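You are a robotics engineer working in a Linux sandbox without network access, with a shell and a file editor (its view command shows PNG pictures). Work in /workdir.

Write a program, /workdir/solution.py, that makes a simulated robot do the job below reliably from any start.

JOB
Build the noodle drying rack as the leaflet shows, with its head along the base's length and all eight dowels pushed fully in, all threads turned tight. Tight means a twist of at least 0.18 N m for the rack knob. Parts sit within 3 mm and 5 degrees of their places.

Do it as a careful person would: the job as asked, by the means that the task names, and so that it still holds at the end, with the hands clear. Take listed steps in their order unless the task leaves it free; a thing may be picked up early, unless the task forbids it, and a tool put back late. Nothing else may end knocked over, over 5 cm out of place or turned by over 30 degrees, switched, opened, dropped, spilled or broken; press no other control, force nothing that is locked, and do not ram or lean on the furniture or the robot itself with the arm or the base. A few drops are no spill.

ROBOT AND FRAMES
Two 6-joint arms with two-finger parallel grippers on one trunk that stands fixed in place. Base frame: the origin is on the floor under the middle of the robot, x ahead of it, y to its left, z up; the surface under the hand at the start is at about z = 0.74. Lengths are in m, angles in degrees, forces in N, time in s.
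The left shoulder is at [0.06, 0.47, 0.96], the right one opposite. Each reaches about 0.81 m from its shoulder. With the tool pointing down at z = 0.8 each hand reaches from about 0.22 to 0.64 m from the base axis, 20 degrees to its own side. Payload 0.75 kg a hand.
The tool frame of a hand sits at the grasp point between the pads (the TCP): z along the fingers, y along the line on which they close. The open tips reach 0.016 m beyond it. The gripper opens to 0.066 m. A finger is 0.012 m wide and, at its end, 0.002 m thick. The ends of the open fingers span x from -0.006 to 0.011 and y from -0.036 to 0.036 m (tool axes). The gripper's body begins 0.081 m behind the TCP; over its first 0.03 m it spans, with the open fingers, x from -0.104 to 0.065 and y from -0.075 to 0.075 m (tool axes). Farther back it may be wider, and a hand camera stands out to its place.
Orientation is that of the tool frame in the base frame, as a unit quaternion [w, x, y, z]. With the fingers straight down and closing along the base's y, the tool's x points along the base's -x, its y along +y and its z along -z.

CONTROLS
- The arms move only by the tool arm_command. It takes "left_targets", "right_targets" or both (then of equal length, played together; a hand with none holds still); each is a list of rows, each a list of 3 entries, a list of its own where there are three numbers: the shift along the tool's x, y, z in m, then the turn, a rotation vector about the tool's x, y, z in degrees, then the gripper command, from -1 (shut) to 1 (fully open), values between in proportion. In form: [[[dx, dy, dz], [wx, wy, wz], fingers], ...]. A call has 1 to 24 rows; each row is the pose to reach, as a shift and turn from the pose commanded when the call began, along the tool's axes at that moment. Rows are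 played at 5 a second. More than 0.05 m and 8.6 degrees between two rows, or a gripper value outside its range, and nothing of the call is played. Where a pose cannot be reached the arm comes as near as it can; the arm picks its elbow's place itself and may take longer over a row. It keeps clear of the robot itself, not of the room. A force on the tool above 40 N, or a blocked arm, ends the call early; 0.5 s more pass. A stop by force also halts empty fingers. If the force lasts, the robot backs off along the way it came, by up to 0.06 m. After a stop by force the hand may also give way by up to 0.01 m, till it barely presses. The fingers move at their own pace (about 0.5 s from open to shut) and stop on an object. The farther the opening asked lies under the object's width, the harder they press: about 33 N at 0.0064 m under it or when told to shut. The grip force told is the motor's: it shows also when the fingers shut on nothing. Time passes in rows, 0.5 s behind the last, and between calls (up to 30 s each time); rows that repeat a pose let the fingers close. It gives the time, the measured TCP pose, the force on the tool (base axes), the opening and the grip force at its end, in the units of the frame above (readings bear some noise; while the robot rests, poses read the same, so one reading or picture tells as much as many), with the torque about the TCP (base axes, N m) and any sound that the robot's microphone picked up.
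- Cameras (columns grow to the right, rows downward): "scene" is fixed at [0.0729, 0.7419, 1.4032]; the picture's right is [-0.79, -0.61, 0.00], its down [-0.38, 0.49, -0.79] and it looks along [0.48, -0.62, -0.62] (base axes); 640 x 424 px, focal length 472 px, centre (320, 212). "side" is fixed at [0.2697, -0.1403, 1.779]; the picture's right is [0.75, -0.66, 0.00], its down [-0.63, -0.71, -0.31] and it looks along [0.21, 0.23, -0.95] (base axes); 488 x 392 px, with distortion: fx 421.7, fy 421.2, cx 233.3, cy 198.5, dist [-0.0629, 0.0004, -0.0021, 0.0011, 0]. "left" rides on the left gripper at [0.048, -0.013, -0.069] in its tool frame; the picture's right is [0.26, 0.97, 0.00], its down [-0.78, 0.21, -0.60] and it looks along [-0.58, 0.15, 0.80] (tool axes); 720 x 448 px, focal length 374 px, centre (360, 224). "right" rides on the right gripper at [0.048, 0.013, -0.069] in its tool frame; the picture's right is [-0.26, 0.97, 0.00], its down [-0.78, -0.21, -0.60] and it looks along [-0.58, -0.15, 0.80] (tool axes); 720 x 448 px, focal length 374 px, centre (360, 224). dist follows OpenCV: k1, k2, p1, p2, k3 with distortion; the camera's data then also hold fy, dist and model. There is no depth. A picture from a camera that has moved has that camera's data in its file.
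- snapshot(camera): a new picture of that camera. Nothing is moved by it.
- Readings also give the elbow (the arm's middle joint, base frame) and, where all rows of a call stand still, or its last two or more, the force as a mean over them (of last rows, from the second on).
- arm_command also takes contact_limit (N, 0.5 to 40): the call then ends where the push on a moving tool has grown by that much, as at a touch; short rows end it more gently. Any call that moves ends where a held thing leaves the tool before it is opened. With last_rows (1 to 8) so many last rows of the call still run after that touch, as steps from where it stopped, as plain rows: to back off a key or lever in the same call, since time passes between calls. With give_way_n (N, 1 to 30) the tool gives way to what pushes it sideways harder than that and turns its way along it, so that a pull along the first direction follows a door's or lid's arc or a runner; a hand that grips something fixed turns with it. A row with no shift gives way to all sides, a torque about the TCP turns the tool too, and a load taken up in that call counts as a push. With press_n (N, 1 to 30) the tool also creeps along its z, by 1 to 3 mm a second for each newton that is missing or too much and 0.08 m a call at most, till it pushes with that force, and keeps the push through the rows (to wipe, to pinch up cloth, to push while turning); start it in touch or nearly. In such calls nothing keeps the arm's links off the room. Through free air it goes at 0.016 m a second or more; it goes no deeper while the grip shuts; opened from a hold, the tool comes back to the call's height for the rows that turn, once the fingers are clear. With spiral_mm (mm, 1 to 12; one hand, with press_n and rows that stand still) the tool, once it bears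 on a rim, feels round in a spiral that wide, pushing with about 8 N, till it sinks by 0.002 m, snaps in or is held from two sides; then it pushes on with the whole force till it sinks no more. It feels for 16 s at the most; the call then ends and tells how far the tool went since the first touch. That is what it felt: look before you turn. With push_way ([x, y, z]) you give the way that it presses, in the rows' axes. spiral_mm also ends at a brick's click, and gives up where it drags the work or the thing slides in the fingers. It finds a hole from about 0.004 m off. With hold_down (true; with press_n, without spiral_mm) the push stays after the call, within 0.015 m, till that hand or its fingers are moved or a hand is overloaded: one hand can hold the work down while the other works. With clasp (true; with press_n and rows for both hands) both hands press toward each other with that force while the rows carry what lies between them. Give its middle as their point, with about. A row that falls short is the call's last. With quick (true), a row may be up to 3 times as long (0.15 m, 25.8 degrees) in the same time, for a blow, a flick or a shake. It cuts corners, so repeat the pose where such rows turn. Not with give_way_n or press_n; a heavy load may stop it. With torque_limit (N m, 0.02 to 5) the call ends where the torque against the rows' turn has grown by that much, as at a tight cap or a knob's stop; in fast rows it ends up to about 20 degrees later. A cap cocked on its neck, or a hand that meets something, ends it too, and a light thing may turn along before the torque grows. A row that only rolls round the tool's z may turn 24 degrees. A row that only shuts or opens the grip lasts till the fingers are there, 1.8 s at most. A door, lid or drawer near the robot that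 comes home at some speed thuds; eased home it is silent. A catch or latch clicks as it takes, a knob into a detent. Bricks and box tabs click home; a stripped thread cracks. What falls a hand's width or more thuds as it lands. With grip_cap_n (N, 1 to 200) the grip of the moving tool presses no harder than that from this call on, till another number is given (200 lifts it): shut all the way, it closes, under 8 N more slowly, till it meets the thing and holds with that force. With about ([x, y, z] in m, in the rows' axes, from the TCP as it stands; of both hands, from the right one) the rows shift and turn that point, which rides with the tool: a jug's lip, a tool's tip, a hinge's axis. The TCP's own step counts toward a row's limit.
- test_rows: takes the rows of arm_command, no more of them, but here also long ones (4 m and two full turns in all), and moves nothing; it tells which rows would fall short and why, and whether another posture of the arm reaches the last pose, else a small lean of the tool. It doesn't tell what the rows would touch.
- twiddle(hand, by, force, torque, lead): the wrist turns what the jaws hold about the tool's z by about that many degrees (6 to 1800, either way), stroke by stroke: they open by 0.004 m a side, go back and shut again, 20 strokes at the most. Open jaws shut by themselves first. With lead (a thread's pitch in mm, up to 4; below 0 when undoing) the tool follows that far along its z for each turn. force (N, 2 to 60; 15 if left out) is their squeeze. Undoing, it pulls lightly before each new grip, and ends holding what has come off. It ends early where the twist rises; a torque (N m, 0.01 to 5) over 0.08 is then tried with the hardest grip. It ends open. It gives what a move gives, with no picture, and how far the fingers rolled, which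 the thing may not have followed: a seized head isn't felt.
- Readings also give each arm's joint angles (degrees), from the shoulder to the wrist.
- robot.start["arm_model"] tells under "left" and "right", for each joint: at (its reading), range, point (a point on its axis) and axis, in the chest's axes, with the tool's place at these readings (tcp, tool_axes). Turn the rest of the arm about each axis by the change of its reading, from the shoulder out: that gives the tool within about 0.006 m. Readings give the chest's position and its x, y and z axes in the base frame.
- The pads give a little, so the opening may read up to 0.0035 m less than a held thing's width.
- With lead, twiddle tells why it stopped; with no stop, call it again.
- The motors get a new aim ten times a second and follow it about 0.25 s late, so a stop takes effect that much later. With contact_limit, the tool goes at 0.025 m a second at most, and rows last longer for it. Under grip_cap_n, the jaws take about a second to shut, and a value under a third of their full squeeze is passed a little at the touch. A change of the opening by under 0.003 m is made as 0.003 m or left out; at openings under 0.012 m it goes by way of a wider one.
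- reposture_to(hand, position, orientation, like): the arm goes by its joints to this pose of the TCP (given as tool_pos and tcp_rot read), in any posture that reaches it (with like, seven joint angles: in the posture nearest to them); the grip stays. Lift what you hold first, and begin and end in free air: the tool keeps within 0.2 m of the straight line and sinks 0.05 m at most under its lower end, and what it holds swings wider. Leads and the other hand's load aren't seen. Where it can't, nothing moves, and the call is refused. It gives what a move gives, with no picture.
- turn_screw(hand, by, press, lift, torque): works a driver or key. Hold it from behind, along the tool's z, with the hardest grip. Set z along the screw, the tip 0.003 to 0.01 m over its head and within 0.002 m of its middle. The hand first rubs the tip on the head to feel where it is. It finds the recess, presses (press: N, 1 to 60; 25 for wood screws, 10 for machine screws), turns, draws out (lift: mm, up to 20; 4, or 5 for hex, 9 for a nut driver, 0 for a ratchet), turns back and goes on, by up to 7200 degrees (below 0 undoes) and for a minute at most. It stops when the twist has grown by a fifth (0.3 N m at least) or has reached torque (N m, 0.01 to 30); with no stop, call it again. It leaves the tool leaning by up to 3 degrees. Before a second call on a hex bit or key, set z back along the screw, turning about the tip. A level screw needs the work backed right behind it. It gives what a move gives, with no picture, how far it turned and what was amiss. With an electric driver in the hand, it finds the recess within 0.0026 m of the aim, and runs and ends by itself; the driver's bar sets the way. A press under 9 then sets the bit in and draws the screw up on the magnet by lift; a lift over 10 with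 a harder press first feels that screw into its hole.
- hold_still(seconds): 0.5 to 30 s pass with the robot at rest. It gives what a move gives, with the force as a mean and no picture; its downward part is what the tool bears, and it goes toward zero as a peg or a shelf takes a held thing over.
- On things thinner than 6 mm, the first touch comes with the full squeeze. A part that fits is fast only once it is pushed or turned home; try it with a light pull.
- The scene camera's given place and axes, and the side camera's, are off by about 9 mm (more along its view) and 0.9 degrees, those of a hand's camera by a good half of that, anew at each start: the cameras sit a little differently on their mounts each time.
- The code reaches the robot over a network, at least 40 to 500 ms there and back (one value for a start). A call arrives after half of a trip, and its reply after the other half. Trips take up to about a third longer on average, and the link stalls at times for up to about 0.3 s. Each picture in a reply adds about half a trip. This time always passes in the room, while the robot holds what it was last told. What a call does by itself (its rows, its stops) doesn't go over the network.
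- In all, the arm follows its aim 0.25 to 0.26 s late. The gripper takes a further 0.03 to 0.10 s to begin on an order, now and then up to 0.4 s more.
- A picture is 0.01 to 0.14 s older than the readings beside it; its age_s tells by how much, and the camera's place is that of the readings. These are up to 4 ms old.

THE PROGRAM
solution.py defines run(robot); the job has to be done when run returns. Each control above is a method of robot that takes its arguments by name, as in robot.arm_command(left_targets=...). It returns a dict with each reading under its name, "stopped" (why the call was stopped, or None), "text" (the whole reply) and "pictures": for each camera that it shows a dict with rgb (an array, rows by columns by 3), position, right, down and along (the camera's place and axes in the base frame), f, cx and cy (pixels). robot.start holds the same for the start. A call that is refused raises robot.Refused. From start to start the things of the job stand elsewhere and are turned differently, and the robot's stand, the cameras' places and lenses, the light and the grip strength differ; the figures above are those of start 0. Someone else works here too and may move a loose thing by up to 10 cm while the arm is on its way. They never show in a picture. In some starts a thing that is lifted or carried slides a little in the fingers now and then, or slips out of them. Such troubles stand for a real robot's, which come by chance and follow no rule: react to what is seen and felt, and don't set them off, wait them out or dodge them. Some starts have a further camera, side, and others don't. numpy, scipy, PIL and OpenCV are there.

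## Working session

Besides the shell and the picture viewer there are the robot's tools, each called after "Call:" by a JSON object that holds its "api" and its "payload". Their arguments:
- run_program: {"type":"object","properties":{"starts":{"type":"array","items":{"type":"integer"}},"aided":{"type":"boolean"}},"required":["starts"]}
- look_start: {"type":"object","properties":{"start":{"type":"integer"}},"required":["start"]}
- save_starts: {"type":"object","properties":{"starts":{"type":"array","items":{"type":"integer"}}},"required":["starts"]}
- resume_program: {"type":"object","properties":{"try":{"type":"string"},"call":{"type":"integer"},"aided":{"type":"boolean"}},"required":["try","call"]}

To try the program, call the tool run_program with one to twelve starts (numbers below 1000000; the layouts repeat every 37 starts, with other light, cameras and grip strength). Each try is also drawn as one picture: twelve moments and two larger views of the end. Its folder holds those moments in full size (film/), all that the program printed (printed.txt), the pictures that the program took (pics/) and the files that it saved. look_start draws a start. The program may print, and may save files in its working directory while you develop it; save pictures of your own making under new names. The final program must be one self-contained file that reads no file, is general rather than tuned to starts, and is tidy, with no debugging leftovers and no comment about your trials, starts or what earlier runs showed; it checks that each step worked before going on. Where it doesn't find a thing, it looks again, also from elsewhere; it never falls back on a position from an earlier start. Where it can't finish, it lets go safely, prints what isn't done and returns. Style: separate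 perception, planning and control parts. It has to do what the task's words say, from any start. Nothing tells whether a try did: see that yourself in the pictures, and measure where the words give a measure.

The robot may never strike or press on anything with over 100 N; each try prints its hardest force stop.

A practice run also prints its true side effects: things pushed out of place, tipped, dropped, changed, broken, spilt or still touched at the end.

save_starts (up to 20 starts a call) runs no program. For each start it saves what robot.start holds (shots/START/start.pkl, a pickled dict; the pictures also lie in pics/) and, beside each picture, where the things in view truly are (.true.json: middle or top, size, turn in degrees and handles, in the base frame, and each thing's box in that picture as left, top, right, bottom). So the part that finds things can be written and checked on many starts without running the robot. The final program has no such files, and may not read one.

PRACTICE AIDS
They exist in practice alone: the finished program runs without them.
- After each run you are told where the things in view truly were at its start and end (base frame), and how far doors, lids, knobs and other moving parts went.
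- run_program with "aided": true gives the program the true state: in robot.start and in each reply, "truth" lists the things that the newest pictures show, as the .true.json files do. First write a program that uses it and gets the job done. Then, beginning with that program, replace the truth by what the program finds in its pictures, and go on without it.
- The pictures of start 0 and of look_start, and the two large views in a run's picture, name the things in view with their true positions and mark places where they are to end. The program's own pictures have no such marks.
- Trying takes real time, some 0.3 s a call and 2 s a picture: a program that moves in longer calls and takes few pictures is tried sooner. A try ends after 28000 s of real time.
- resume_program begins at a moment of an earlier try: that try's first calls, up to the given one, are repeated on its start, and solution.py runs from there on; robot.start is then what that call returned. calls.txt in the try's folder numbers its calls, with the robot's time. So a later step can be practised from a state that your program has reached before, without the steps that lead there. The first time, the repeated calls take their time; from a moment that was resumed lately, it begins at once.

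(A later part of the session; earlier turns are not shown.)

View /tmp/m119.png

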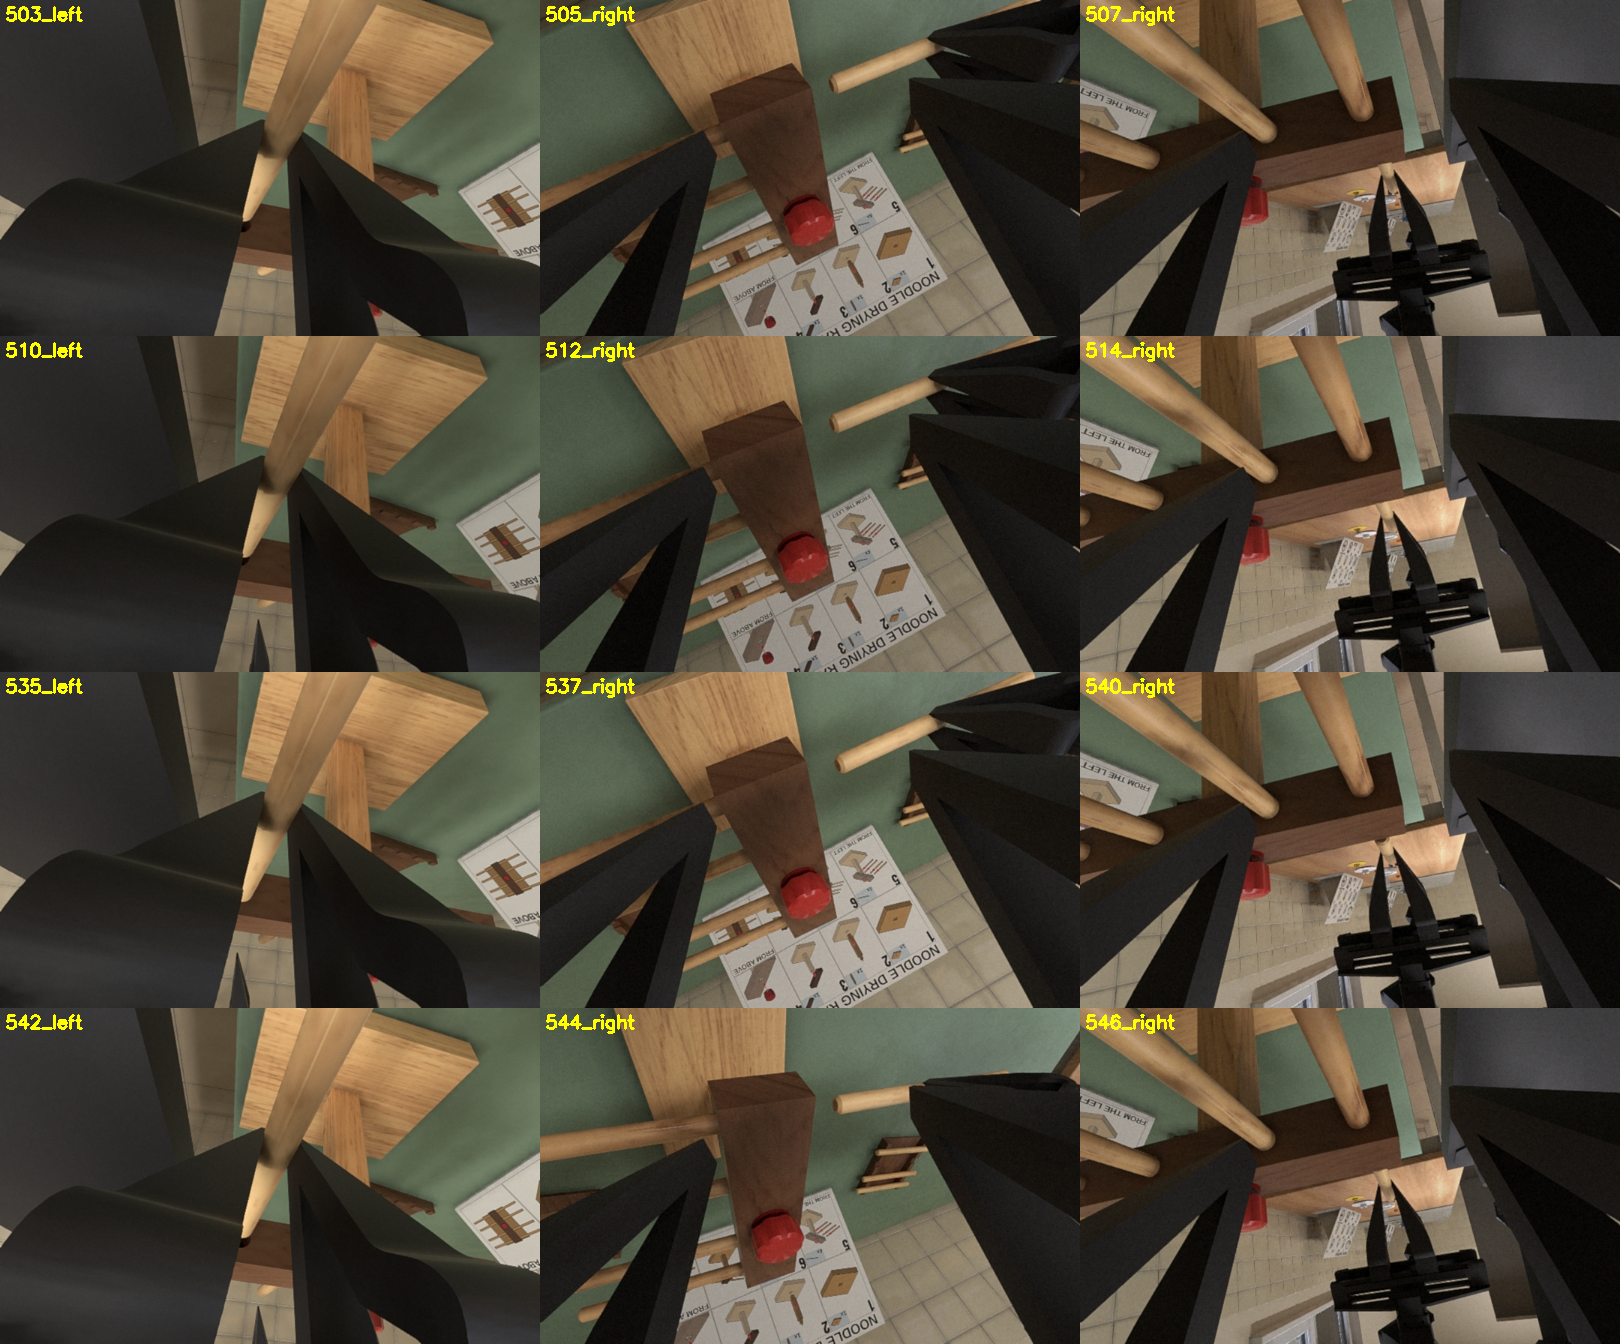

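```bash
cd /workdir/dev; ls; cat b.sh; cat e3.py; cat cfg.txt; cat src/d_survey.py
```

```text
b.sh
cfg.txt
chk.py
devhead.py
dl.py
dv.py
e1.py
e2.py
e3.py
e4.py
ed.py
ed1.py
ed2.py
ed3.py
ed4.py
ed51.py
end050.txt
end052.txt
end054.txt
fronts.pkl
layouts.pkl
lib0.py
many.sh
mk.py
models0.py
mont.py
o1.txt
o2.txt
o_1.txt
o_2.txt
o_a.txt
o_b.txt
off.py
off2.py
old
rp.py
src
sub.py
t1.py
t10.py
t11.py
t12.py
t13.py
t14.py
t15.py
t16.py
t17.py
t2.py
t20.py
t21.py
t22.py
t23.py
t24.py
t25.py
t26.py
t27.py
t28.py
t29.py
t3.py
t30.py
t31.py
t32.py
t33.py
t34.py
t35.py
t36.py
t37.py
t38.py
t39.py
t4.py
t40.py
t41.py
t42.py
t43.py
t44.py
t45.py
t46.py
t47.py
t48.py
t49.py
t5.py
t50.py
t51.py
t52.py
t53.py
t54.py
t55.py
t56.py
t57.py
t58.py
t59.py
t6.py
t60.py
t61.py
t62.py
t7.py
t70.py
t71.py
t72.py
t8.py
t9.py
vis0.py
x0.pkl
x51.pkl
x52.pkl
x60.pkl
cd /workdir/dev; cat src/*.py devhead.py $1 > ../solution.py
import os,sys,time,traceback
CFG=eval(open('/workdir/dev/cfg.txt').read())
SH={x.name:x for x in World.COUNTS}; TN={'base':'rack base','post':'rack post','head':'rack head','knob':'rack knob'}
CALL0=[0]; MEAS=[]
def n(): return CALL0[0]+len(LOG)
def wstate(W):
    pickle.dump(W.front,open('front.pkl','wb'))
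    return [(t.name,t.T,t.local,t.holder and t.holder.side,t in W.fitted and 1+W.fitted.index(t),t in W.lost) for t in W.things]
def tr(thing):
    r=LOG[-1][2].get('truth',[]) if LOG else []
    for _,_,r in LOG[::-1][:6]:
        c=[x for x in r.get('truth',[]) if x['name']==TN.get(thing.name,thing.name)]
        if c:
            x=min(c,key=lambda x:norm(np.array(x['centre'])-thing.T[:3,3]))
            if norm(np.array(x['centre'])-thing.T[:3,3])<.025: return np.array(x['centre'])
_view=Camera.view
def view(self):
    v=_view(self); v.n=n(); v.tag=f'{n():04d}_{self.arm.side}'
    pickle.dump((cv2.imencode('.png',np.clip(v.rgb,0,255).astype(np.uint8))[1],v.f,v.centre,v.motors,self.arm.gap(),self.arm.side),open(f'view_{v.n}.pkl','wb')); return v
Camera.view=view
_measure=measure
def measure(world,views,things,hands=()):
    B=_measure(world,views,things,hands)
    pickle.dump((wstate(world),[(v.n,v.T) for v in views],[world.things.index(t) for t in things],[T for _,T in hands],{a.side:(a.offsets,a.mount,a.gap(),a.tool()) for a in world.arms}),open(f'meas_{n()}.pkl','wb'))
    out=[]
    for t,b in list(zip(things,B))[:2]:
        d=difference(b.T,t.T); out.append(f'{t.name} {b.matched}/{b.shown}x{sum(b.crosswise)}/{len(b.crosswise)} d={(d[:3]*1000).round(1)} {norm(d[3:]):.1f}deg')
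    if len(things)==2 and tr(things[0]) is not None and tr(things[1]) is not None: out.append(f'relerr {(1000*(B[1].T[:3,3]-B[0].T[:3,3]-tr(things[1])+tr(things[0]))).round(1)}')
    print(f'   [{n()}] measure',*out); return B
_command=command
def command(aims,**o):
    try: _command(aims,**o)
    except Trouble as e: print(f'   [{n()}] STOP',e); raise
RND=np.random.default_rng(int(time.time()*1000)%100000+os.getpid()); DROP={}; DROPPED=[]
_command2=command
def command(aims,**o):
    arm=next(iter(aims))
    if DROP.get(arm) is not None and arm.opening==0 and arm.gap()<0.014:
        k=DROP[arm]
        if k<len(aims[arm])-3:
            DROP[arm]=None; A=aims[arm][:k+2]; rows=arm.rows(A)
            for r in rows[k:]: r[2]=-0.3
            arm.link.call('arm_command',**{arm.side+'_targets':rows}); arm.aim=A[-1]; arm.send([arm.aim]*3); arm.anchor()
            r=arm.link.call('snapshot',camera='scene')
            print(f'   [{n()}] DROP at',arm.tool()[:3,3],[(x['centre'],x['yaw'],x['tilt']) for x in r.get('truth',[]) if x['name']=='dowel' and x['centre'][2]<.9])
            raise Stopped('dropped on purpose')
        DROP[arm]=k-max(len(aims[arm])-4,1)
    _command2(aims,**o)
_close=Job.close_on
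def close_on(self,g):
    _close(self,g)
    if g.thing.shape is DOWEL and g.thing not in DROPPED and RND.random()<CFG.get('drop',0):
        DROPPED.append(g.thing); DROP[g.arm]=int(RND.integers(3,9) if RND.random()<.6 else RND.integers(9,16))
Job.close_on=close_on
_present=Job.watch
def watch(self,*a,**k):
    DROP.clear(); return _present(self,*a,**k)
Job.watch=watch
def wrapm(cls,name,fmt):
    f=getattr(cls,name)
    def g(*a,**k):
        n0=n(); r=f(*a,**k); print(f'   [{n0}-{n()}] {name}',fmt(r,*a)); return r
    setattr(cls,name,g)
wrapm(Job,'take',lambda r,j,g:f'{g.thing.name} {g.arm.side} cost {g.cost:.1f} gap {g.arm.gap()}')
wrapm(Job,'advance',lambda r,j,p,s,short,*k:f'want {short*1000:.0f} got {np.array(s.offset(p.T))*1000}')
wrapm(Job,'inspect',lambda r,*a:r and np.array(r)*1000)
wrapm(Job,'set_aside',lambda r,j,t,*a:f'{t.name} {t.T[:3,3]}')
wrapm(Job,'slide',lambda r,j,t,g,w:f'{t.name} {g.arm.side} {w[-1,:2,3]} turn {wrap(yaw_of(w[-1]@g.turn@g.hold)-yaw_of(w[0]@g.turn@g.hold)):.0f} want {yaw_of(w[-1]@(inv(POST_ON_BASE) if t.shape is BASE else np.eye(4))):.0f} -> {t.T[:2,3]} {yaw_of(t.T):.0f}')
wrapm(Job,'present',lambda r,j,p,s,l:np.array(s.offset(p.T))*1000)
wrapm(Job,'check_dowel',lambda r,j,a,s:f'{r} {s.offset(s.part.T)[0]*1000:.1f}')
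_fm=find_missing
def find_missing(world,views):
    pickle.dump((wstate(world),[(v.n,v.T) for v in views],[],[],{a.side:(a.offsets,a.mount,a.gap(),a.tool()) for a in world.arms}),open(f'find_{n()}.pkl','wb'))
    lost=list(world.lost); _fm(world,views); print(f'   [{n()}] find_missing: still',{s.name:world.missing(s) for s in world.COUNTS if world.missing(s)},[(t.name[:5],*t.T[:3,3].round(3).tolist(),round(float(yaw_of(t.T)))) for t in lost if t not in world.lost])
_drag=drag
def drag(arm,tools):
    _drag(arm,tools); r=arm.link.call('snapshot',camera='scene'); print('   drag end',arm.short_of(tools[-1])*1000,[(x['name'],x['centre'],x['yaw'],x['tilt']) for x in r.get('truth',[]) if x['name'] in('rack base','rack post')])
_wig=wiggle
def wiggle(arm,r):
    z=arm.tool()[2,3]; _wig(arm,r); print(f'      wiggle {r} sank {1000*(z-arm.tool()[2,3]):.1f}')
_press=press_between
def press_between(a,b,way,*k):
    global command
    seq=[]; worst=np.zeros(3); c=command; T=[a.tool(),b.tool()]; R=np.array([way,np.cross(EZ,way),EZ])
    def cc(aims,**o):
        c(aims,**o)
        D=[R@difference(x.tool(),t)[:3]*1000 for x,t in zip((a,b),T)]; L=sys._getframe(1).f_locals; seq.append(f"{L['force']:.0f}:{D[0][0]-D[1][0]:.1f}"); worst[:]=np.maximum(worst,[norm(D[0][1:]),norm(D[1][1:]),abs(D[1][0])])
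    command=cc
    try: res=_press(a,b,way,*k)
    finally: command=c
    print(f'   [{n()}] press {k[0]*1000:.1f} |',*seq,'| drift',worst.round(1)); return res
_roll=Arm.roll
def roll(self,angle,*k,**o):
    try: _roll(self,angle,*k,**o)
    finally:
        if angle not in(-150,0) and abs(self.rolled()-140)>1: print(f'      roll {angle:.1f} at {self.rolled():.1f} gap {self.gap()} twist {self.twist():.2f}')
Arm.roll=roll
_gbj=Arm.go_by_joints
def gbj(self,aim):
    q0=self.motors(); t=self.link.readings['t']
    try: _gbj(self,aim)
    except Trouble as e: print('   JUMP refused',e); raise
    if np.abs(q0-aim).max()>4: print(f'   [{n()}] jump',q0.round(0),aim.round(0),'off',(self.motors()-aim).round(1),round(self.link.readings['t']-t,1))
Arm.go_by_joints=gbj
_cal=calibrate
def calibrate(arms,S):
    r=_cal(arms,S); print('   calibrate',len(S),np.percentile(r,[50,90,100])); return r
def run(robot):
    first=0
    if CFG.get('resume') and robot.start['t']>0:
        st0,first,CALL0[0],arms,ws=pickle.load(open(CFG['resume'],'rb')); now=robot.start; robot.start={**now,**st0}
    else: st0={k:robot.start[k] for k in('arm_model','chest position')}
    J=Job(robot); W=J.world; A={a.side:a for a in J.arms}
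    if first:
        for a,x in zip(J.arms,arms): a.offsets,a.mount,a.aim,a.trim,a.opening,J.cameras[a].casts,J.overviews[a]=x
        for name,T,local,h,fitted,lost in ws:
            t=Thing(SH[name],local); t.holder=A.get(h); W.things.append(t); W.fitted+=[t]*(fitted>0); t.k=fitted; W.lost+=[t]*lost
        W.fitted.sort(key=lambda t:t.k); d=os.path.dirname(CFG['resume'])
        W.front=pickle.load(open(d+'/front.pkl','rb')) if os.path.exists(d+'/front.pkl') else pickle.load(open('/workdir/dev/fronts.pkl','rb'))[int(d.split('start')[1])]
    if first>7:
        global plan_dowels,dowel_seat
        _ds=dowel_seat
        def dowel_seat(head,*a):
            x=_ds(head,*a)
            if head is W.one(HEAD): x.part=next((t for t in W.fitted if norm(t.T[:3,3]-x.place()[:3,3])<.02),None)
            return x
        _pd=plan_dowels; h=W.one(HEAD); side='left' if (inv(h.T)@[t for t in W.fitted if t.shape is DOWEL][0].T)[1,3]>0 else 'right'
        plan_dowels=lambda w,seats:(side not in seats[0].sides,None) if len(seats)==8 else _pd(w,seats)
    steps=J.steps; t0=time.time()
    def logged():
        for i,(name,step) in enumerate(steps()):
            if i<first: continue
            pickle.dump((st0,i,n(),[(a.offsets,a.mount,a.aim,a.trim,a.opening,J.cameras[a].casts,J.overviews[a]) for a in J.arms],wstate(W)),open(f'state_{i}.pkl','wb'))
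            if i>CFG.get('last',99): return
            print(f'== {i} {name} call {n()} t={J.arms[0].link.readings["t"]} real {time.time()-t0:.0f}')
            yield name,step
    J.steps=logged
    try: J.run()
    except Exception: print(traceback.format_exc()); say('CRASH')
    pickle.dump((st0,LOG),open('log.pkl','wb'))
    say(f'calls {n()} real {time.time()-t0:.0f}',*[l.strip()[:90]+' |' for l in open('out.txt') if l[0] not in ' ='][-8:])
dict()
CELL = 0.004
MAP_X, MAP_Y = np.arange(0.16, 0.95, CELL), np.arange(-0.68, 0.68, CELL)
PROBE_HEIGHTS = {BASE: (0.005, 0.032), POST: (0.005, 0.025), HEAD: (0.003, 0.028), KNOB: (0.004, 0.02),
                 DOWEL: (0.004, 0.008), REST: (0.002, 0.006), LEAFLET: (0.002, 0.006)}
MISTAKABLE = {POST: pose(spin(2, (0, 180)), [(0, 0, 0), (-0.017, 0, 0)]), REST: turns(2, (0, 90)),
              BASE: turns(2, (0, 90))}


def ground_plan(views, shape, scenery, raised=0.0):
    """For each cell of the table: 1 where the shape's material stands, -1 where the ground is bare.
    Without a shape, all that is not table counts."""
    total, weights = 0, 0.3
    cells = np.column_stack(grid(MAP_X, MAP_Y, [TABLE_Z + raised])).reshape(len(MAP_X), -1, 3)
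    for view in views:
        pine, walnut, red, dark, table, wood = np.moveaxis(view.looks, -1, 0)
        material = {KNOB: red, DOWEL: pine, LEAFLET: 1 - table - dark - wood - red, None: 1 - table}.get(shape, wood)
        maps = np.dstack([material, table + walnut * (shape is DOWEL), view.unhidden(scenery)])
        maps = cv2.copyMakeBorder(maps, 1, 1, 1, 1, cv2.BORDER_CONSTANT)
        filled, bare, seen = np.moveaxis([view.sample(view.project(cells + height * EZ) + 1, maps)
                                          for height in PROBE_HEIGHTS.get(shape, [0])], -1, 0)
        away = cells - view.T[:3, 3]
        weight = seen.min(0) * (away[..., 2] / dot(away, away)) ** 2
        total, weights = total + weight * (filled.min(0) - bare.max(0)), weights + weight
    return (total / weights).astype(np.float32)


def table_front(views, scenery):
    """The table's near edge, as a pose whose x axis points onto the table."""
    columns = np.flatnonzero(np.abs(MAP_Y) < 0.45)
    off_table = ground_plan(views, None, scenery).cumsum(0)
    x, yaw = grid(np.arange(0.19, 0.42, CELL), np.arange(-3, 3.1, 0.5))
    rows = np.searchsorted(MAP_X, x[:, None] - np.radians(yaw)[:, None] * MAP_Y[columns])
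    best = off_table[rows, columns].sum(1).argmax()
    return level(x[best] + CELL, 0, TABLE_Z, yaw[best])


def footprint_template(shape, yaw):
    """Weights that add up what lies under a shape's footprint and take off what lies around it."""
    half = max(norm(corner[:2]) for box in shape.boxes for corner in box) + 0.02
    steps = np.arange(-int(half / CELL), int(half / CELL) + 1) * CELL
    points = (np.column_stack(grid(steps, steps, [0])) @ spin(2, yaw))[:, :2]
    outside = np.min([np.maximum(low[:2] - points, points - high[:2]).max(1) for low, high in shape.boxes], 0)
    inner, outer = np.clip(-outside / CELL + 0.3, 0, 1), (outside > 0.003) & (outside < 0.016)
    return (inner / inner.sum() - outer / outer.sum()).reshape(len(steps), -1).astype(np.float32) / 2


def likely_poses(views, shape, scenery=(), count=3, least=0.45, raised=0.0):
    """The best places for a shape on the table, or raised above it, each with its score."""
    plan, z = ground_plan(views, shape, scenery, raised), TABLE_Z + raised + MIDDLE_HEIGHT[shape]
    yaws = {KNOB: [0], LEAFLET: np.arange(-40, 41, 4), POST: np.arange(0, 360, 4)}.get(shape, np.arange(0, 180, 4))
    scores = np.array([cv2.filter2D(plan, -1, footprint_template(shape, yaw), borderType=cv2.BORDER_CONSTANT)
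                       for yaw in yaws])
    best, turn, found = scores.max(0), scores.argmax(0), []
    while len(found) < count and best.max() > least:
        i, j = np.unravel_index(best.argmax(), best.shape)
        found.append((best[i, j], level(MAP_X[i], MAP_Y[j], z, yaws[turn[i, j]])))
        best[np.hypot(*np.meshgrid(MAP_Y - MAP_Y[j], MAP_X - MAP_X[i])) < (0.025 if shape is DOWEL else 0.07)] = -1
    return found


def lying_doubt(metres, degrees):
    return doubt((metres, metres, 0.0015), (0.4, 0.4, degrees))


def fit_lying(views, shape, T, scenery):
    """Fits a shape that lies on the table near a pose; a rest is fitted with its dowels."""
    body = Body(shape, T, lying_doubt(0.008, 0.01 if shape is KNOB else 5))
    bodies = [body] + [Body(DOWEL, T @ place, doubt((0.008, 0.008, 0.0015), (0.01, 0.4, 5), T[:3, :3]))
                       for place in DOWELS_ON_REST if shape is REST]
    return fit(views, bodies, scenery, reaches=(12, 8, 6, 4, 3, 3))


def best_views(views, T, scenery, count=4):
    """The views that show the most of what lies around a pose, from near by."""
    points = T[:3, 3] + SIGNS * (0.05, 0.05, 0) + 0.02 * EZ
    worth = np.array([view.shows(points, scenery).mean() / norm(view.T[:3, 3] - T[:3, 3]) ** 2 for view in views])
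    return [views[i] for i in np.argsort(-worth)[:count] if worth[i] > 0]


def identify(views, shape, scenery, count):
    """Up to `count` things of a shape that lie on the table, as fitted bodies."""
    found = []
    for _, T in likely_poses(views, shape, scenery, count + 2):
        nearest = best_views(views, T, scenery)
        fits = [fit_lying(nearest, shape, T @ turn, scenery) for turn in MISTAKABLE.get(shape, [np.eye(4)])]
        body = max(fits, key=lambda bodies: agreement(bodies[:1]))[0]
        if body.confirmed() and len(found) < count:
            found.append(body)
    return found


class Sighting:
    """A thing's pose as one picture shows it, for calibration."""

    def __init__(self, view, thing, scenery, metres, degrees):
        eye = view.T[:3, 3] - thing.T[:3, 3]
        body = Body(thing.shape, thing.T, doubt(0.015, 3, pivot=eye))
        if metres > 0.002:
            body.T = search([view], thing.shape, thing.T, doubt(metres, degrees, pivot=eye), scenery)
        fit([view], [body], scenery, reaches=(12, 6, 4, 3, 3) if metres > 0.002 else (4, 3, 3))
        self.view, self.thing, self.good = view, thing, body.confirmed(40, 0.7)
        self.seen = inv(view.T) @ body.T
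        self.whiten = inv(np.linalg.cholesky(body.covariance + doubt(0.0003, 0.07, pivot=eye)))


def calibrate(arms, sightings):
    """Finds the joints' offsets, the cameras' mounts and the poses of the sighted things that
    make all sightings agree. Returns how far each sighting is off, in standard deviations."""
    things = list(dict.fromkeys(sighting.thing for sighting in sightings))
    starts = np.array([thing.T for thing in things])
    by_arm = np.array([arms.index(sighting.view.arm) for sighting in sightings])
    of_thing = [things.index(sighting.thing) for sighting in sightings]
    motors, seen, whiten = (np.array(values) for values in zip(*[
        (sighting.view.motors, sighting.seen, sighting.whiten) for sighting in sightings]))
    scales = np.r_[np.tile([2.5] * 6 + [0.004] * 3 + [0.35] * 3, len(arms)), np.tile([0.05, 0.05, 10], len(things))]

    def unpack(x):
        of_arms, of_things = np.split(x * scales, [12 * len(arms)])
        nudges = np.insert(of_things.reshape(-1, 3), [2, 2, 2], 0, 1)
        return [(y[:6], nudged(CAMERA_MOUNT[arm.side], y[6:]))
                for arm, y in zip(arms, of_arms.reshape(-1, 12))], nudged(starts, nudges)

    def misses(x):
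        models, poses = unpack(x)
        cameras = np.array([arm.kin.forward(motors + offsets) @ mount for arm, (offsets, mount) in zip(arms, models)])
        off = difference(cameras[by_arm, range(len(seen))] @ seen, poses[of_thing])
        return (whiten @ off[..., None])[..., 0]

    x, weights = np.zeros(len(scales)), np.full(len(seen), 0.3)
    for tolerance in (20, 10, 5, 4, 4):
        x = least_squares(lambda x: np.r_[(misses(x) * weights[:, None]).ravel(), x], x, method='lm', max_nfev=600).x
        weights = 1 / (1 + (norm(misses(x)) / tolerance) ** 2)
    models, poses = unpack(x)
    for arm, (offsets, mount) in zip(arms, models):
        arm.offsets, arm.mount = offsets, mount
    for thing, T in zip(things, poses):
        thing.T = T
    return norm(misses(x))


def calibrate_on(world, views, things, metres, degrees):
    """Calibrates the arms on the things that the views show. Tells whether they all agree."""
    sightings = [Sighting(view, thing, world.scenery([thing]), metres, degrees)
                 for view, thing in product(views, things)
                 if view.shows(thing.T[None, :3, 3])[0] and norm(view.T[:3, 3] - thing.T[:3, 3]) < 0.6]
    sightings = [sighting for sighting in sightings if sighting.good]
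    if not sightings:
        return False
    agreeing = [sighting.view.arm for sighting, off in zip(sightings, calibrate(world.arms, sightings)) if off < 6]
    for view in views:
        view.relocate()
    return len(agreeing) > 0.7 * len(sightings) and min(map(agreeing.count, world.arms)) >= 4


def is_new_dowel(body, views, scenery, lengths):
    """Whether a fitted dowel is a real one: its ends are found, and pine shows along it where no
    other pine is known to be. Over all views, so many of its lengths must be seen."""
    axis, looks = apply(body.T, DOWEL.balls()[:, :3]), []
    for view in views:
        eye = view.T[:3, 3]
        clear = view.shows(axis, scenery) & (cast(scenery, eye, axis - eye)[1] != PINE)
        looks += list(view.sample(view.project(axis)[None], view.material_map(PINE, 0.5))[0, clear])
    return body.confirmed(20) and body.ends_found(0.5) and len(looks) > lengths * len(axis) and np.mean(looks) > 0.23


def find_on_rest(world, views, rest):
    """Looks for dowels in the places of a rest that are not known to be taken."""
    known = [thing for thing in world.on_rest(rest) if thing not in world.lost]
    scenery = world.scenery([rest, *known])
    nearest = best_views(views, rest.T, scenery)
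    body, *dowels = fit_lying(nearest, REST, rest.T, scenery)
    for dowel in dowels if body.confirmed() else ():
        T = levelled(dowel.T, MIDDLE_HEIGHT[REST] + DOWELS_ON_REST[0, 2, 3])
        taken = any(norm(thing.T[:3, 3] - T[:3, 3]) < 0.025 for thing in known)
        if world.missing(DOWEL) and not taken and is_new_dowel(dowel, nearest, scenery, 0.5):
            world.place(DOWEL, T)


def find_stray_dowel(world, views):
    """Looks for a dowel that has fallen: on the table, on a rest or on other dowels, level or not."""
    scenery, found = world.scenery(), []
    for raised in (0, 0.011, 0.022, 0.033):
        for _, T in likely_poses(views, DOWEL, world.scenery(world.all(REST)), 3, 0.2, raised):
            nearest, covariance = best_views(views, T, scenery), doubt((0.02, 0.003, 0.005), (0.01, 9, 4), T[:3, :3])
            for guess in (T, search(nearest, DOWEL, T, covariance, scenery)):
                body, = fit(nearest, [Body(DOWEL, T, covariance, guess)], scenery, reaches=(8, 6, 4, 3, 3))
                if is_new_dowel(body, nearest, scenery, 1.1):
                    found.append([body])
    for body, in sorted(found, key=agreement)[-1:]:
        world.place(DOWEL, body.T)


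def find_missing(world, views):
    """Looks in the views for the things that the world lacks."""
    for shape in filter(world.missing, world.COUNTS):
        if shape is LEAFLET:
            for _, T in likely_poses(views, LEAFLET, world.scenery(), 1, 0.25):
                world.place(LEAFLET, T)
        elif shape is DOWEL:
            for rest in world.all(REST):
                if rest not in world.lost:
                    find_on_rest(world, views, rest)
            for _ in range(min(world.missing(DOWEL), 2)):
                find_stray_dowel(world, views)
        else:
            for body in identify(views, shape, world.scenery(), world.missing(shape)):
                world.place(shape, levelled(body.T, MIDDLE_HEIGHT[shape]))


def expected_body(thing):
    """A thing with the doubt that it is subject to, in a hand or at rest."""
    if thing.holder:
        return Body(thing.shape, thing.T, doubt((0.004, 0.001, 0.004), (1, 4, 1), thing.holder.tool()[:3, :3]))
    leaning = thing.shape is DOWEL and abs(thing.T[2, 0]) > 0.04
    return Body(thing.shape, thing.T if leaning else straightened(thing.T), doubt((0.005, 0.005, 0.003), (0.7, 0.7, 3)))


def measure(world, views, things, hands=()):
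    """Fits things in close views, once from where they are expected and once after a rough search
    for the first two. A held thing whose ends are not found may have slid along its length, which
    is tried too. Gives the bodies that suit the pictures best."""
    scenery = world.scenery(things) + list(hands)
    direct, searched = ([expected_body(thing) for thing in things] for _ in range(2))
    for body in searched[:2]:
        others = [(other.shape, other.T) for other in searched if other is not body]
        body.T = search(views, body.shape, body.T, 2 * body.covariance, scenery + others)
    fits = [max((fit(views, bodies, scenery) for bodies in (direct, searched)), key=agreement)]
    for i, body in enumerate(fits[0]):
        for slid in (-0.016, -0.008, 0.008, 0.016) if things[i].holder and not body.ends_found() else ():
            bodies = [expected_body(thing) for thing in things]
            bodies[i].T = bodies[i].expected = bodies[i].T @ pose(p=slid * EX)
            if sum(fit(views, bodies, scenery)[i].crosswise) > 1.3 * sum(body.crosswise) + 2:
                fits.append(bodies)
    return max(fits, key=agreement)


def stand_out(world, view, seat):
    """How far the dowel that sticks in a seat is short of home; None if the view does not tell."""
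    home = seat.place()
    mouth = seat.leading_end(seat.depth) - home[:3, 3]
    covariance = doubt((0.01, 0.0001, 0.0001), (0.01, 1.5, 1.5), home[:3, :3], mouth)
    scenery = world.scenery([seat.part])
    guesses = (home, search([view], DOWEL, home, covariance, scenery))
    body, = max((fit([view], [Body(DOWEL, home, covariance, T)], scenery) for T in guesses), key=agreement)
    if body.confirmed(24) and body.ends_found(0.55) and sum(body.crosswise) >= 4:
        return seat.offset(body.T)[0]
    return None
```

```bash
cd /workdir/dev; sh b.sh e3.py; cat rp.py; cat devhead.py; cat t72.py | head -60
```

```text
# replay of saved measurements
from dv import *
SH={x.name:x for x in World.COUNTS}
def rundir(r):
    r,_,s=str(r).partition(':'); return glob.glob(f'/workdir/runs/{int(r):03d}_start'+(s or '*'))[0]
def front(d): return pickle.load(open(d+'/front.pkl','rb')) if glob.glob(d+'/front.pkl') else pickle.load(open('/workdir/dev/fronts.pkl','rb')).get(int(d.split('start')[1]))
class StillArm(Arm):
    def motors(s): return s.q
    def gap(s): return s.g
def load(r,n,kind='meas'):
    d=rundir(r); ws,vs,idx,hands,arms=pickle.load(open(f'{d}/{kind}_{n}.pkl','rb'))
    st0=pickle.load(open(sorted(glob.glob(d+'/state_*.pkl'))[0],'rb'))[0]
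    link=ReplayLink(st0); A={}
    for h in('left','right'):
        a=A[h]=StillArm(link,h); a.offsets,a.mount,a.g,T=arms[h]; a.q=a.kin.inverse(T)-a.offsets
    W=World(list(A.values())); W.front=front(d)
    for name,T,local,h,fitted,lost in ws:
        t=Thing(SH[name],local); t.holder=A.get(h); W.things.append(t); W.fitted+=[t]*(fitted>0); W.lost+=[t]*lost
    V=[]
    for k,T in vs:
        png,f,c,m,g,side=pickle.load(open(f'{d}/view_{k}.pkl','rb')); a=A[side]; q,g0=a.q,a.g; a.q,a.g=m,g
        v=View(a,dict(rgb=cv2.imdecode(png,1),f=f,cx=c[0]+.5,cy=c[1]+.5),np.zeros(3)); v.n=k; a.q,a.g=q,g0; V.append(v)
    things=[W.things[i] for i in idx]
    H=[h for a in W.arms for h in a.hand() if any(np.abs(h[1]-T).max()<1e-4 for T in hands)]
    return W,V,things,H
def crop(im,v,p,half=60,scale=1.5):
    c=((v.project(p)+.5)*scale).astype(int); h=int(half*scale); im=np.pad(im,((h,h),(h,h),(0,0)))
    c=np.clip(c,0,[im.shape[1]-2*h,im.shape[0]-2*h]); return im[c[1]:c[1]+2*h,c[0]:c[0]+2*h]
def gam(im,g=.6): return (255*(im/255.)**g).astype(np.uint8)
def state(r,i):
    d=rundir(r); st0,_,n,arms,ws=pickle.load(open(f'{d}/state_{i}.pkl','rb')); link=ReplayLink(st0); A={}
    for h,x in zip(('left','right'),arms):
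        a=A[h]=StillArm(link,h); a.offsets,a.mount,a.aim,a.trim,a.opening=x[:5]; a.q=a.aim; a.g=a.opening or .011
    W=World(list(A.values())); W.front=front(d)
    for name,T,local,h,fitted,lost in ws:
        t=Thing(SH[name],local); t.holder=A.get(h); W.things.append(t); W.fitted+=[t]*(fitted>0); W.lost+=[t]*lost
    return W
# ---- development only
import pickle
np.set_printoptions(precision=2,suppress=True,linewidth=200)
LOG=[]
_call=Link.call
def _logged(self,name,**a):
    r=_call(self,name,**a)
    LOG.append((name,a,{k:v for k,v in r.items() if k!='pictures'}))
    odd=[l for l in r.get('text','').split('\n') if any(w in l.lower() for w in('sound','thud','crack','click','heard','slid','left the'))]
    if odd: print('   TEXT',len(LOG),odd)
    return r
Link.call=_logged
def truth(link,name):
    for _,_,r in LOG[::-1]+[(0,0,link.robot.start)]:
        if 'truth' in r:
            t=[x for x in r['truth'] if x['name']==name]
            if t: return t
def brief(r):
    keep=[l for l in r['text'].split('\n') if not any(l.startswith(k) for k in('t:','left_','right_','chest','left joints','right joints','truth'))]
    return f"t={r.get('t')} stopped={r['stopped']} "+' | '.join(keep)[:400]
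import builtins
_out=open('out.txt','w')
def say(*a): builtins.print(*a)
def print(*a,**k): builtins.print(*a,file=_out,flush=True)
exec(open("/workdir/dev/off2.py").read().split("if __name__=='__main__':\n    for s in map")[0])
sys.argv=['x','a','b']; np.set_printoptions(precision=2)
for seed,sh in((5093,POST),(5199,POST),(5065,HEAD)):
    J=offline(seed); W=J.world; post=W.one(sh); seat=post_seat(W.one(BASE)) if sh is POST else head_seat(W.one(POST))
    print(W.front[0,3],W.one(BASE).T[:3,3],yaw_of(W.one(BASE).T),post.T[:3,3],yaw_of(post.T))
    for a in W.arms: print(a.side,'seat',seating_costs(a,seat,W),'\n  seat reach',seating_costs(a,seat),'\n  pick',pick_costs(a,post,W).min(0),'\n  pick reach',pick_costs(a,post,None).min(0))
```

Call:
{"api": "run_program", "payload": {"starts": [119], "aided": true}}

```text
start 119: the program ran to its end; ended at 1369 s after 650 calls; force stops 0; side effects: none; picture: runs/055_start119/film.png
truly, at the start (base frame, m): rack base middle [0.504, -0.038, 0.757], turned 50.0 degrees; rack post middle [0.294, 0.274, 0.755], turned 103.0 degrees; rack head middle [0.352, -0.376, 0.755], turned -14.0 degrees; dowel middle [0.579, 0.291, 0.764], turned -106.0 degrees; dowel middle [0.616, 0.281, 0.764], turned -106.0 degrees; dowel middle [0.652, 0.27, 0.764], turned -106.0 degrees; dowel middle [0.689, 0.26, 0.764], turned -106.0 degrees; dowel middle [0.475, -0.309, 0.764], turned -105.0 degrees; dowel middle [0.513, -0.32, 0.764], turned -105.0 degrees; dowel middle [0.55, -0.33, 0.764], turned -105.0 degrees; dowel middle [0.586, -0.34, 0.764], turned -105.0 degrees; rack knob middle [0.326, -0.202, 0.753], turned 63.0 degrees; dowel rest middle [0.53, -0.325, 0.751], turned -105.0 degrees; leaflet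 middle [0.753, -0.079, 0.873], turned -88.0 degrees
truly, at the end (base frame, m): rack base middle [0.348, -0.048, 0.757], turned 84.0 degrees; rack post middle [0.348, -0.048, 0.865], turned -6.0 degrees; rack head middle [0.349, -0.048, 0.955], turned -96.0 degrees; dowel middle [0.324, 0.038, 0.953], turned -98.0 degrees; dowel middle [0.392, 0.031, 0.953], turned -95.0 degrees; dowel middle [0.445, 0.025, 0.953], turned -96.0 degrees; dowel middle [0.271, 0.044, 0.953], turned 83.0 degrees; dowel middle [0.305, -0.127, 0.953], turned -96.0 degrees; dowel middle [0.428, -0.141, 0.953], turned -96.0 degrees; dowel middle [0.376, -0.135, 0.953], turned -95.0 degrees; dowel middle [0.253, -0.121, 0.953], turned -96.0 degrees; rack knob middle [0.348, -0.048, 0.983], turned 41.0 degrees
calls 650 real 1273 The rack is built. |
```

```bash
cd /workdir/dev; cp old/final_052.py ../solution.py; cmp ../solution.py old/final_052.py && echo restored; ls ../runs | tail -4; grep -n "^==" ../runs/055_start119/out.txt | head -30; awk '/dowel 1 into the left side call/{p=1} p' ../runs/055_start119/out.txt | cut -c1-230 | head -70
```

```text
restored
054_start120
054_start121
054_start122
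055_start119
1:== 0 looking over the table call 0 t=0.0 real 0
6:== 1 finding all parts call 56 t=135.1 real 96
7:== 2 the post into the base call 56 t=135.1 real 96
22:== 3 the base within reach call 88 t=212.5 real 156
30:== 4 the head onto the post call 121 t=295.2 real 221
42:== 5 the knob onto the stud call 152 t=353.2 real 276
54:== 6 the knob tight call 177 t=401.2 real 324
65:== 7 dowel 1 into the left side call 285 t=642.9 real 550
82:== 8 dowel 2 into the left side call 348 t=768.3 real 657
94:== 9 dowel 3 into the left side call 387 t=845.0 real 741
106:== 10 dowel 4 into the left side call 421 t=915.5 real 808
118:== 11 dowel 1 into the right side call 460 t=991.5 real 879
130:== 12 dowel 2 into the right side call 501 t=1074.1 real 948
142:== 13 dowel 3 into the right side call 542 t=1152.8 real 1030
154:== 14 dowel 4 into the right side call 585 t=1235.2 real 1125
166:== 15 a last look at dowel 3 into the right side call 634 t=1330.3 real 1240
169:== 16 a last look at dowel 2 into the right side call 636 t=1332.9 real 1242
172:== 17 a last look at dowel 1 into the right side call 638 t=1338.2 real 1247
175:== 18 a last look at dowel 4 into the left side call 640 t=1343.4 real 1251
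178:== 19 a last look at dowel 3 into the left side call 643 t=1353.8 real 1259
181:== 20 a last look at dowel 2 into the left side call 645 t=1356.8 real 1263
184:== 21 a last look at dowel 1 into the left side call 647 t=1360.1 real 1266
187:== 22 the hands clear call 649 t=1362.8 real 1269
== 7 dowel 1 into the left side call 285 t=642.9 real 550
   [289] measure dowel 67/67x12/12 d=[-1.1 -0.5  1.5] 0.3deg dowel rest 59/60x20/21 d=[-0.3  1.  -0.9] 0.3deg
   [292] measure dowel 67/67x11/11 d=[-0.2 -0.8  0.1] 0.0deg
   [296] measure dowel 67/67x10/10 d=[-0.2 -1.1 -0.4] 0.1deg
   [285-298] take dowel left cost 6.0 gap 0.0107
   [285-305] set_aside dowel [0.6  0.45 0.75]
   [307] measure dowel 67/67x11/11 d=[-0.8 -0.5  1.1] 0.2deg
   [310] measure dowel 68/68x11/11 d=[-0.4 -0.2 -0.2] 0.0deg
   [314] measure dowel 61/71x10/10 d=[-0.4 -0.3 -0.8] 0.0deg
   [305-316] take dowel left cost 3.3 gap 0.0107
   [320] measure head 159/172x46/48 d=[ 0.9 -0.4  1.4] 1.0deg dowel 86/89x14/15 d=[-0.3 -2.1 -2.1] 0.1deg relerr [ 1.2  0.7 -0.7]
   [316-320] present [41.26  5.41]
   [322] measure head 156/184x100/105 d=[-1.4  0.5 -1. ] 0.2deg
   [332-333] advance want 18 got [19.44  0.94]
   [342] press 20.4 | 3:0.9 6:5.4 6:11.2 6:16.2 6:19.5 6:20.0 9:20.1 12:20.1 12:19.8 | drift [2.8 1.3 1.5]
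   [348] measure head 204/214x118/124 d=[ 0.2 -0.5 -0.3] 0.3deg
   [345-348] check_dowel True 0.0
== 8 dowel 2 into the left side call 348 t=768.3 real 657
   [350] measure dowel 64/69x11/11 d=[ 0.5  3.1 -0.3] 0.2deg dowel rest 67/72x26/30 d=[ 0.5 -1.8 -0.4] 0.4deg
   [353] measure dowel 72/73x10/10 d=[ 0.5  0.7 -0.5] 0.1deg
   [355] measure dowel 62/62x7/7 d=[ 0.1  0.4 -0.6] 0.2deg
   [348-357] take dowel left cost 0.2 gap 0.0103
   [361] measure head 129/131x25/26 d=[ 0.3  0.5 -0. ] 0.5deg dowel 69/72x12/12 d=[ 0.6 -1.5 -1.1] 0.3deg relerr [1.6 1.9 0. ]
   [357-361] present [43.32  1.84]
   [363] measure head 107/132x52/54 d=[-1.8  0.7 -0.8] 0.2deg
   [370-371] advance want 18 got [18.43  1.9 ]
   [381] press 18.1 | 3:2.9 3:5.5 3:9.6 3:13.7 3:17.4 3:17.6 6:17.5 9:17.7 12:17.5 12:17.0 | drift [2.4 2.2 1.4]
   [387] measure head 89/107x46/61 d=[-0.7 -0.7 -0.1] 1.0deg
   [384-387] check_dowel True 0.0
== 9 dowel 3 into the left side call 387 t=845.0 real 741
   [390] measure dowel 72/72x11/11 d=[0.2 1.7 0.7] 0.1deg dowel rest 73/83x30/39 d=[0.1 1.  0.1] 0.5deg
   [392] measure dowel 74/74x10/10 d=[ 0.1  0.2 -0.2] 0.1deg
   [394] measure dowel 60/61x7/7 d=[ 0.2  1.1 -0.3] 0.1deg
   [387-396] take dowel left cost 1.0 gap 0.0103
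   [400] measure head 117/124x34/35 d=[-0.2  0.1 -0.2] 0.2deg dowel 79/79x12/12 d=[-0.1 -1.2 -1.3] 0.1deg relerr [ 1.1  1.8 -0.4]
   [396-400] present [43.51  2.56]
   [402] measure head 117/144x72/74 d=[-1.2  0.8  0.1] 0.2deg
   [406-407] advance want 18 got [18.63  0.01]
   [415] press 18.1 | 3:4.8 3:10.2 3:17.2 3:17.5 6:17.4 9:17.4 12:17.5 12:17.5 | drift [3.4 3.2 2.3]
   [421] measure head 100/103x58/61 d=[ 0.9  0.4 -0. ] 0.4deg
   [418-421] check_dowel True 0.0
== 10 dowel 4 into the left side call 421 t=915.5 real 808
   [424] measure dowel 67/67x11/11 d=[0.4 1.3 1.1] 0.2deg dowel rest 59/66x23/29 d=[ 0.5 -0.3  0.3] 0.3deg relerr [ 0.2 -2.5 -1.6]
   [427] measure dowel 69/69x10/10 d=[ 0.1  0.3 -0.2] 0.2deg
   [432] measure dowel 70/70x9/9 d=[ 0.3  0.5 -0.7] 0.1deg
   [421-434] take dowel left cost 2.1 gap 0.0107
   [438] measure head 96/108x50/52 d=[-0.3  0.5 -0.4] 0.2deg dowel 88/88x14/14 d=[ 0.2 -1.3 -1. ] 0.1deg relerr [ 1.8 -0.1 -0.4]
   [434-438] present [42.13  1.6 ]
   [440] measure head 80/95x37/40 d=[-1.4  1.1  0.6] 0.1deg
   [445-446] advance want 18 got [19.32  0.87]
   [454] press 19.6 | 3:4.4 3:10.7 3:18.0 3:18.6 6:18.6 9:18.6 12:18.8 12:18.3 | drift [2.4 2.6 2.2]
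   [460] measure head 69/71x43/44 d=[-0.3 -0.5  0.2] 0.1deg
   [457-460] check_dowel True 0.2
== 11 dowel 1 into the right side call 460 t=991.5 real 879
   [463] measure dowel 61/61x11/11 d=[-2.2 -0.7  2.7] 0.1deg dowel rest 38/39x16/16 d=[-0.9  2.   0.5] 0.2deg
   [466] measure dowel 66/66x10/10 d=[-0.4 -1.2  0.3] 0.1deg
   [470] measure dowel 66/66x9/9 d=[-0.5 -1.7 -0.1] 0.1deg
   [460-472] take dowel right cost 0.5 gap 0.0107
   [476] measure head 153/161x41/42 d=[-1.1  0.2 -0.9] 0.2deg dowel 83/84x19/19 d=[ 0.3  1.7 -3. ] 1.5deg relerr [-0.2 -0.1  1. ]
   [472-476] present [43.69  3.44]
   [478] measure head 92/131x40/73 d=[ 1.6 -0.7  1.7] 0.1deg
   [485-486] advance want 18 got [17.9   0.52]
   [495] press 17.6 | 3:0.8 6:4.3 6:8.8 6:14.0 6:18.1 6:18.4 9:17.6 12:18.1 12:18.0 | drift [1.7 5.3 2.7]
   [501] measure head 190/225x98/124 d=[ 0.3  0.1 -0.1] 0.6deg
   [498-501] check_dowel True 0.0
== 12 dowel 2 into the right side call 501 t=1074.1 real 948
   [504] measure dowel 63/63x10/10 d=[ 1.6 -3.7  1.4] 0.5deg dowel rest 60/62x19/20 d=[ 1.3 -0.8 -0.1] 0.4deg
   [506] measure dowel 67/67x10/10 d=[ 0.3 -0.8 -0.5] 0.3deg
   [508] measure dowel 61/61x8/8 d=[-0.6 -1.1 -0.6] 0.2deg
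   [501-510] take dowel right cost 0.4 gap 0.0107
```

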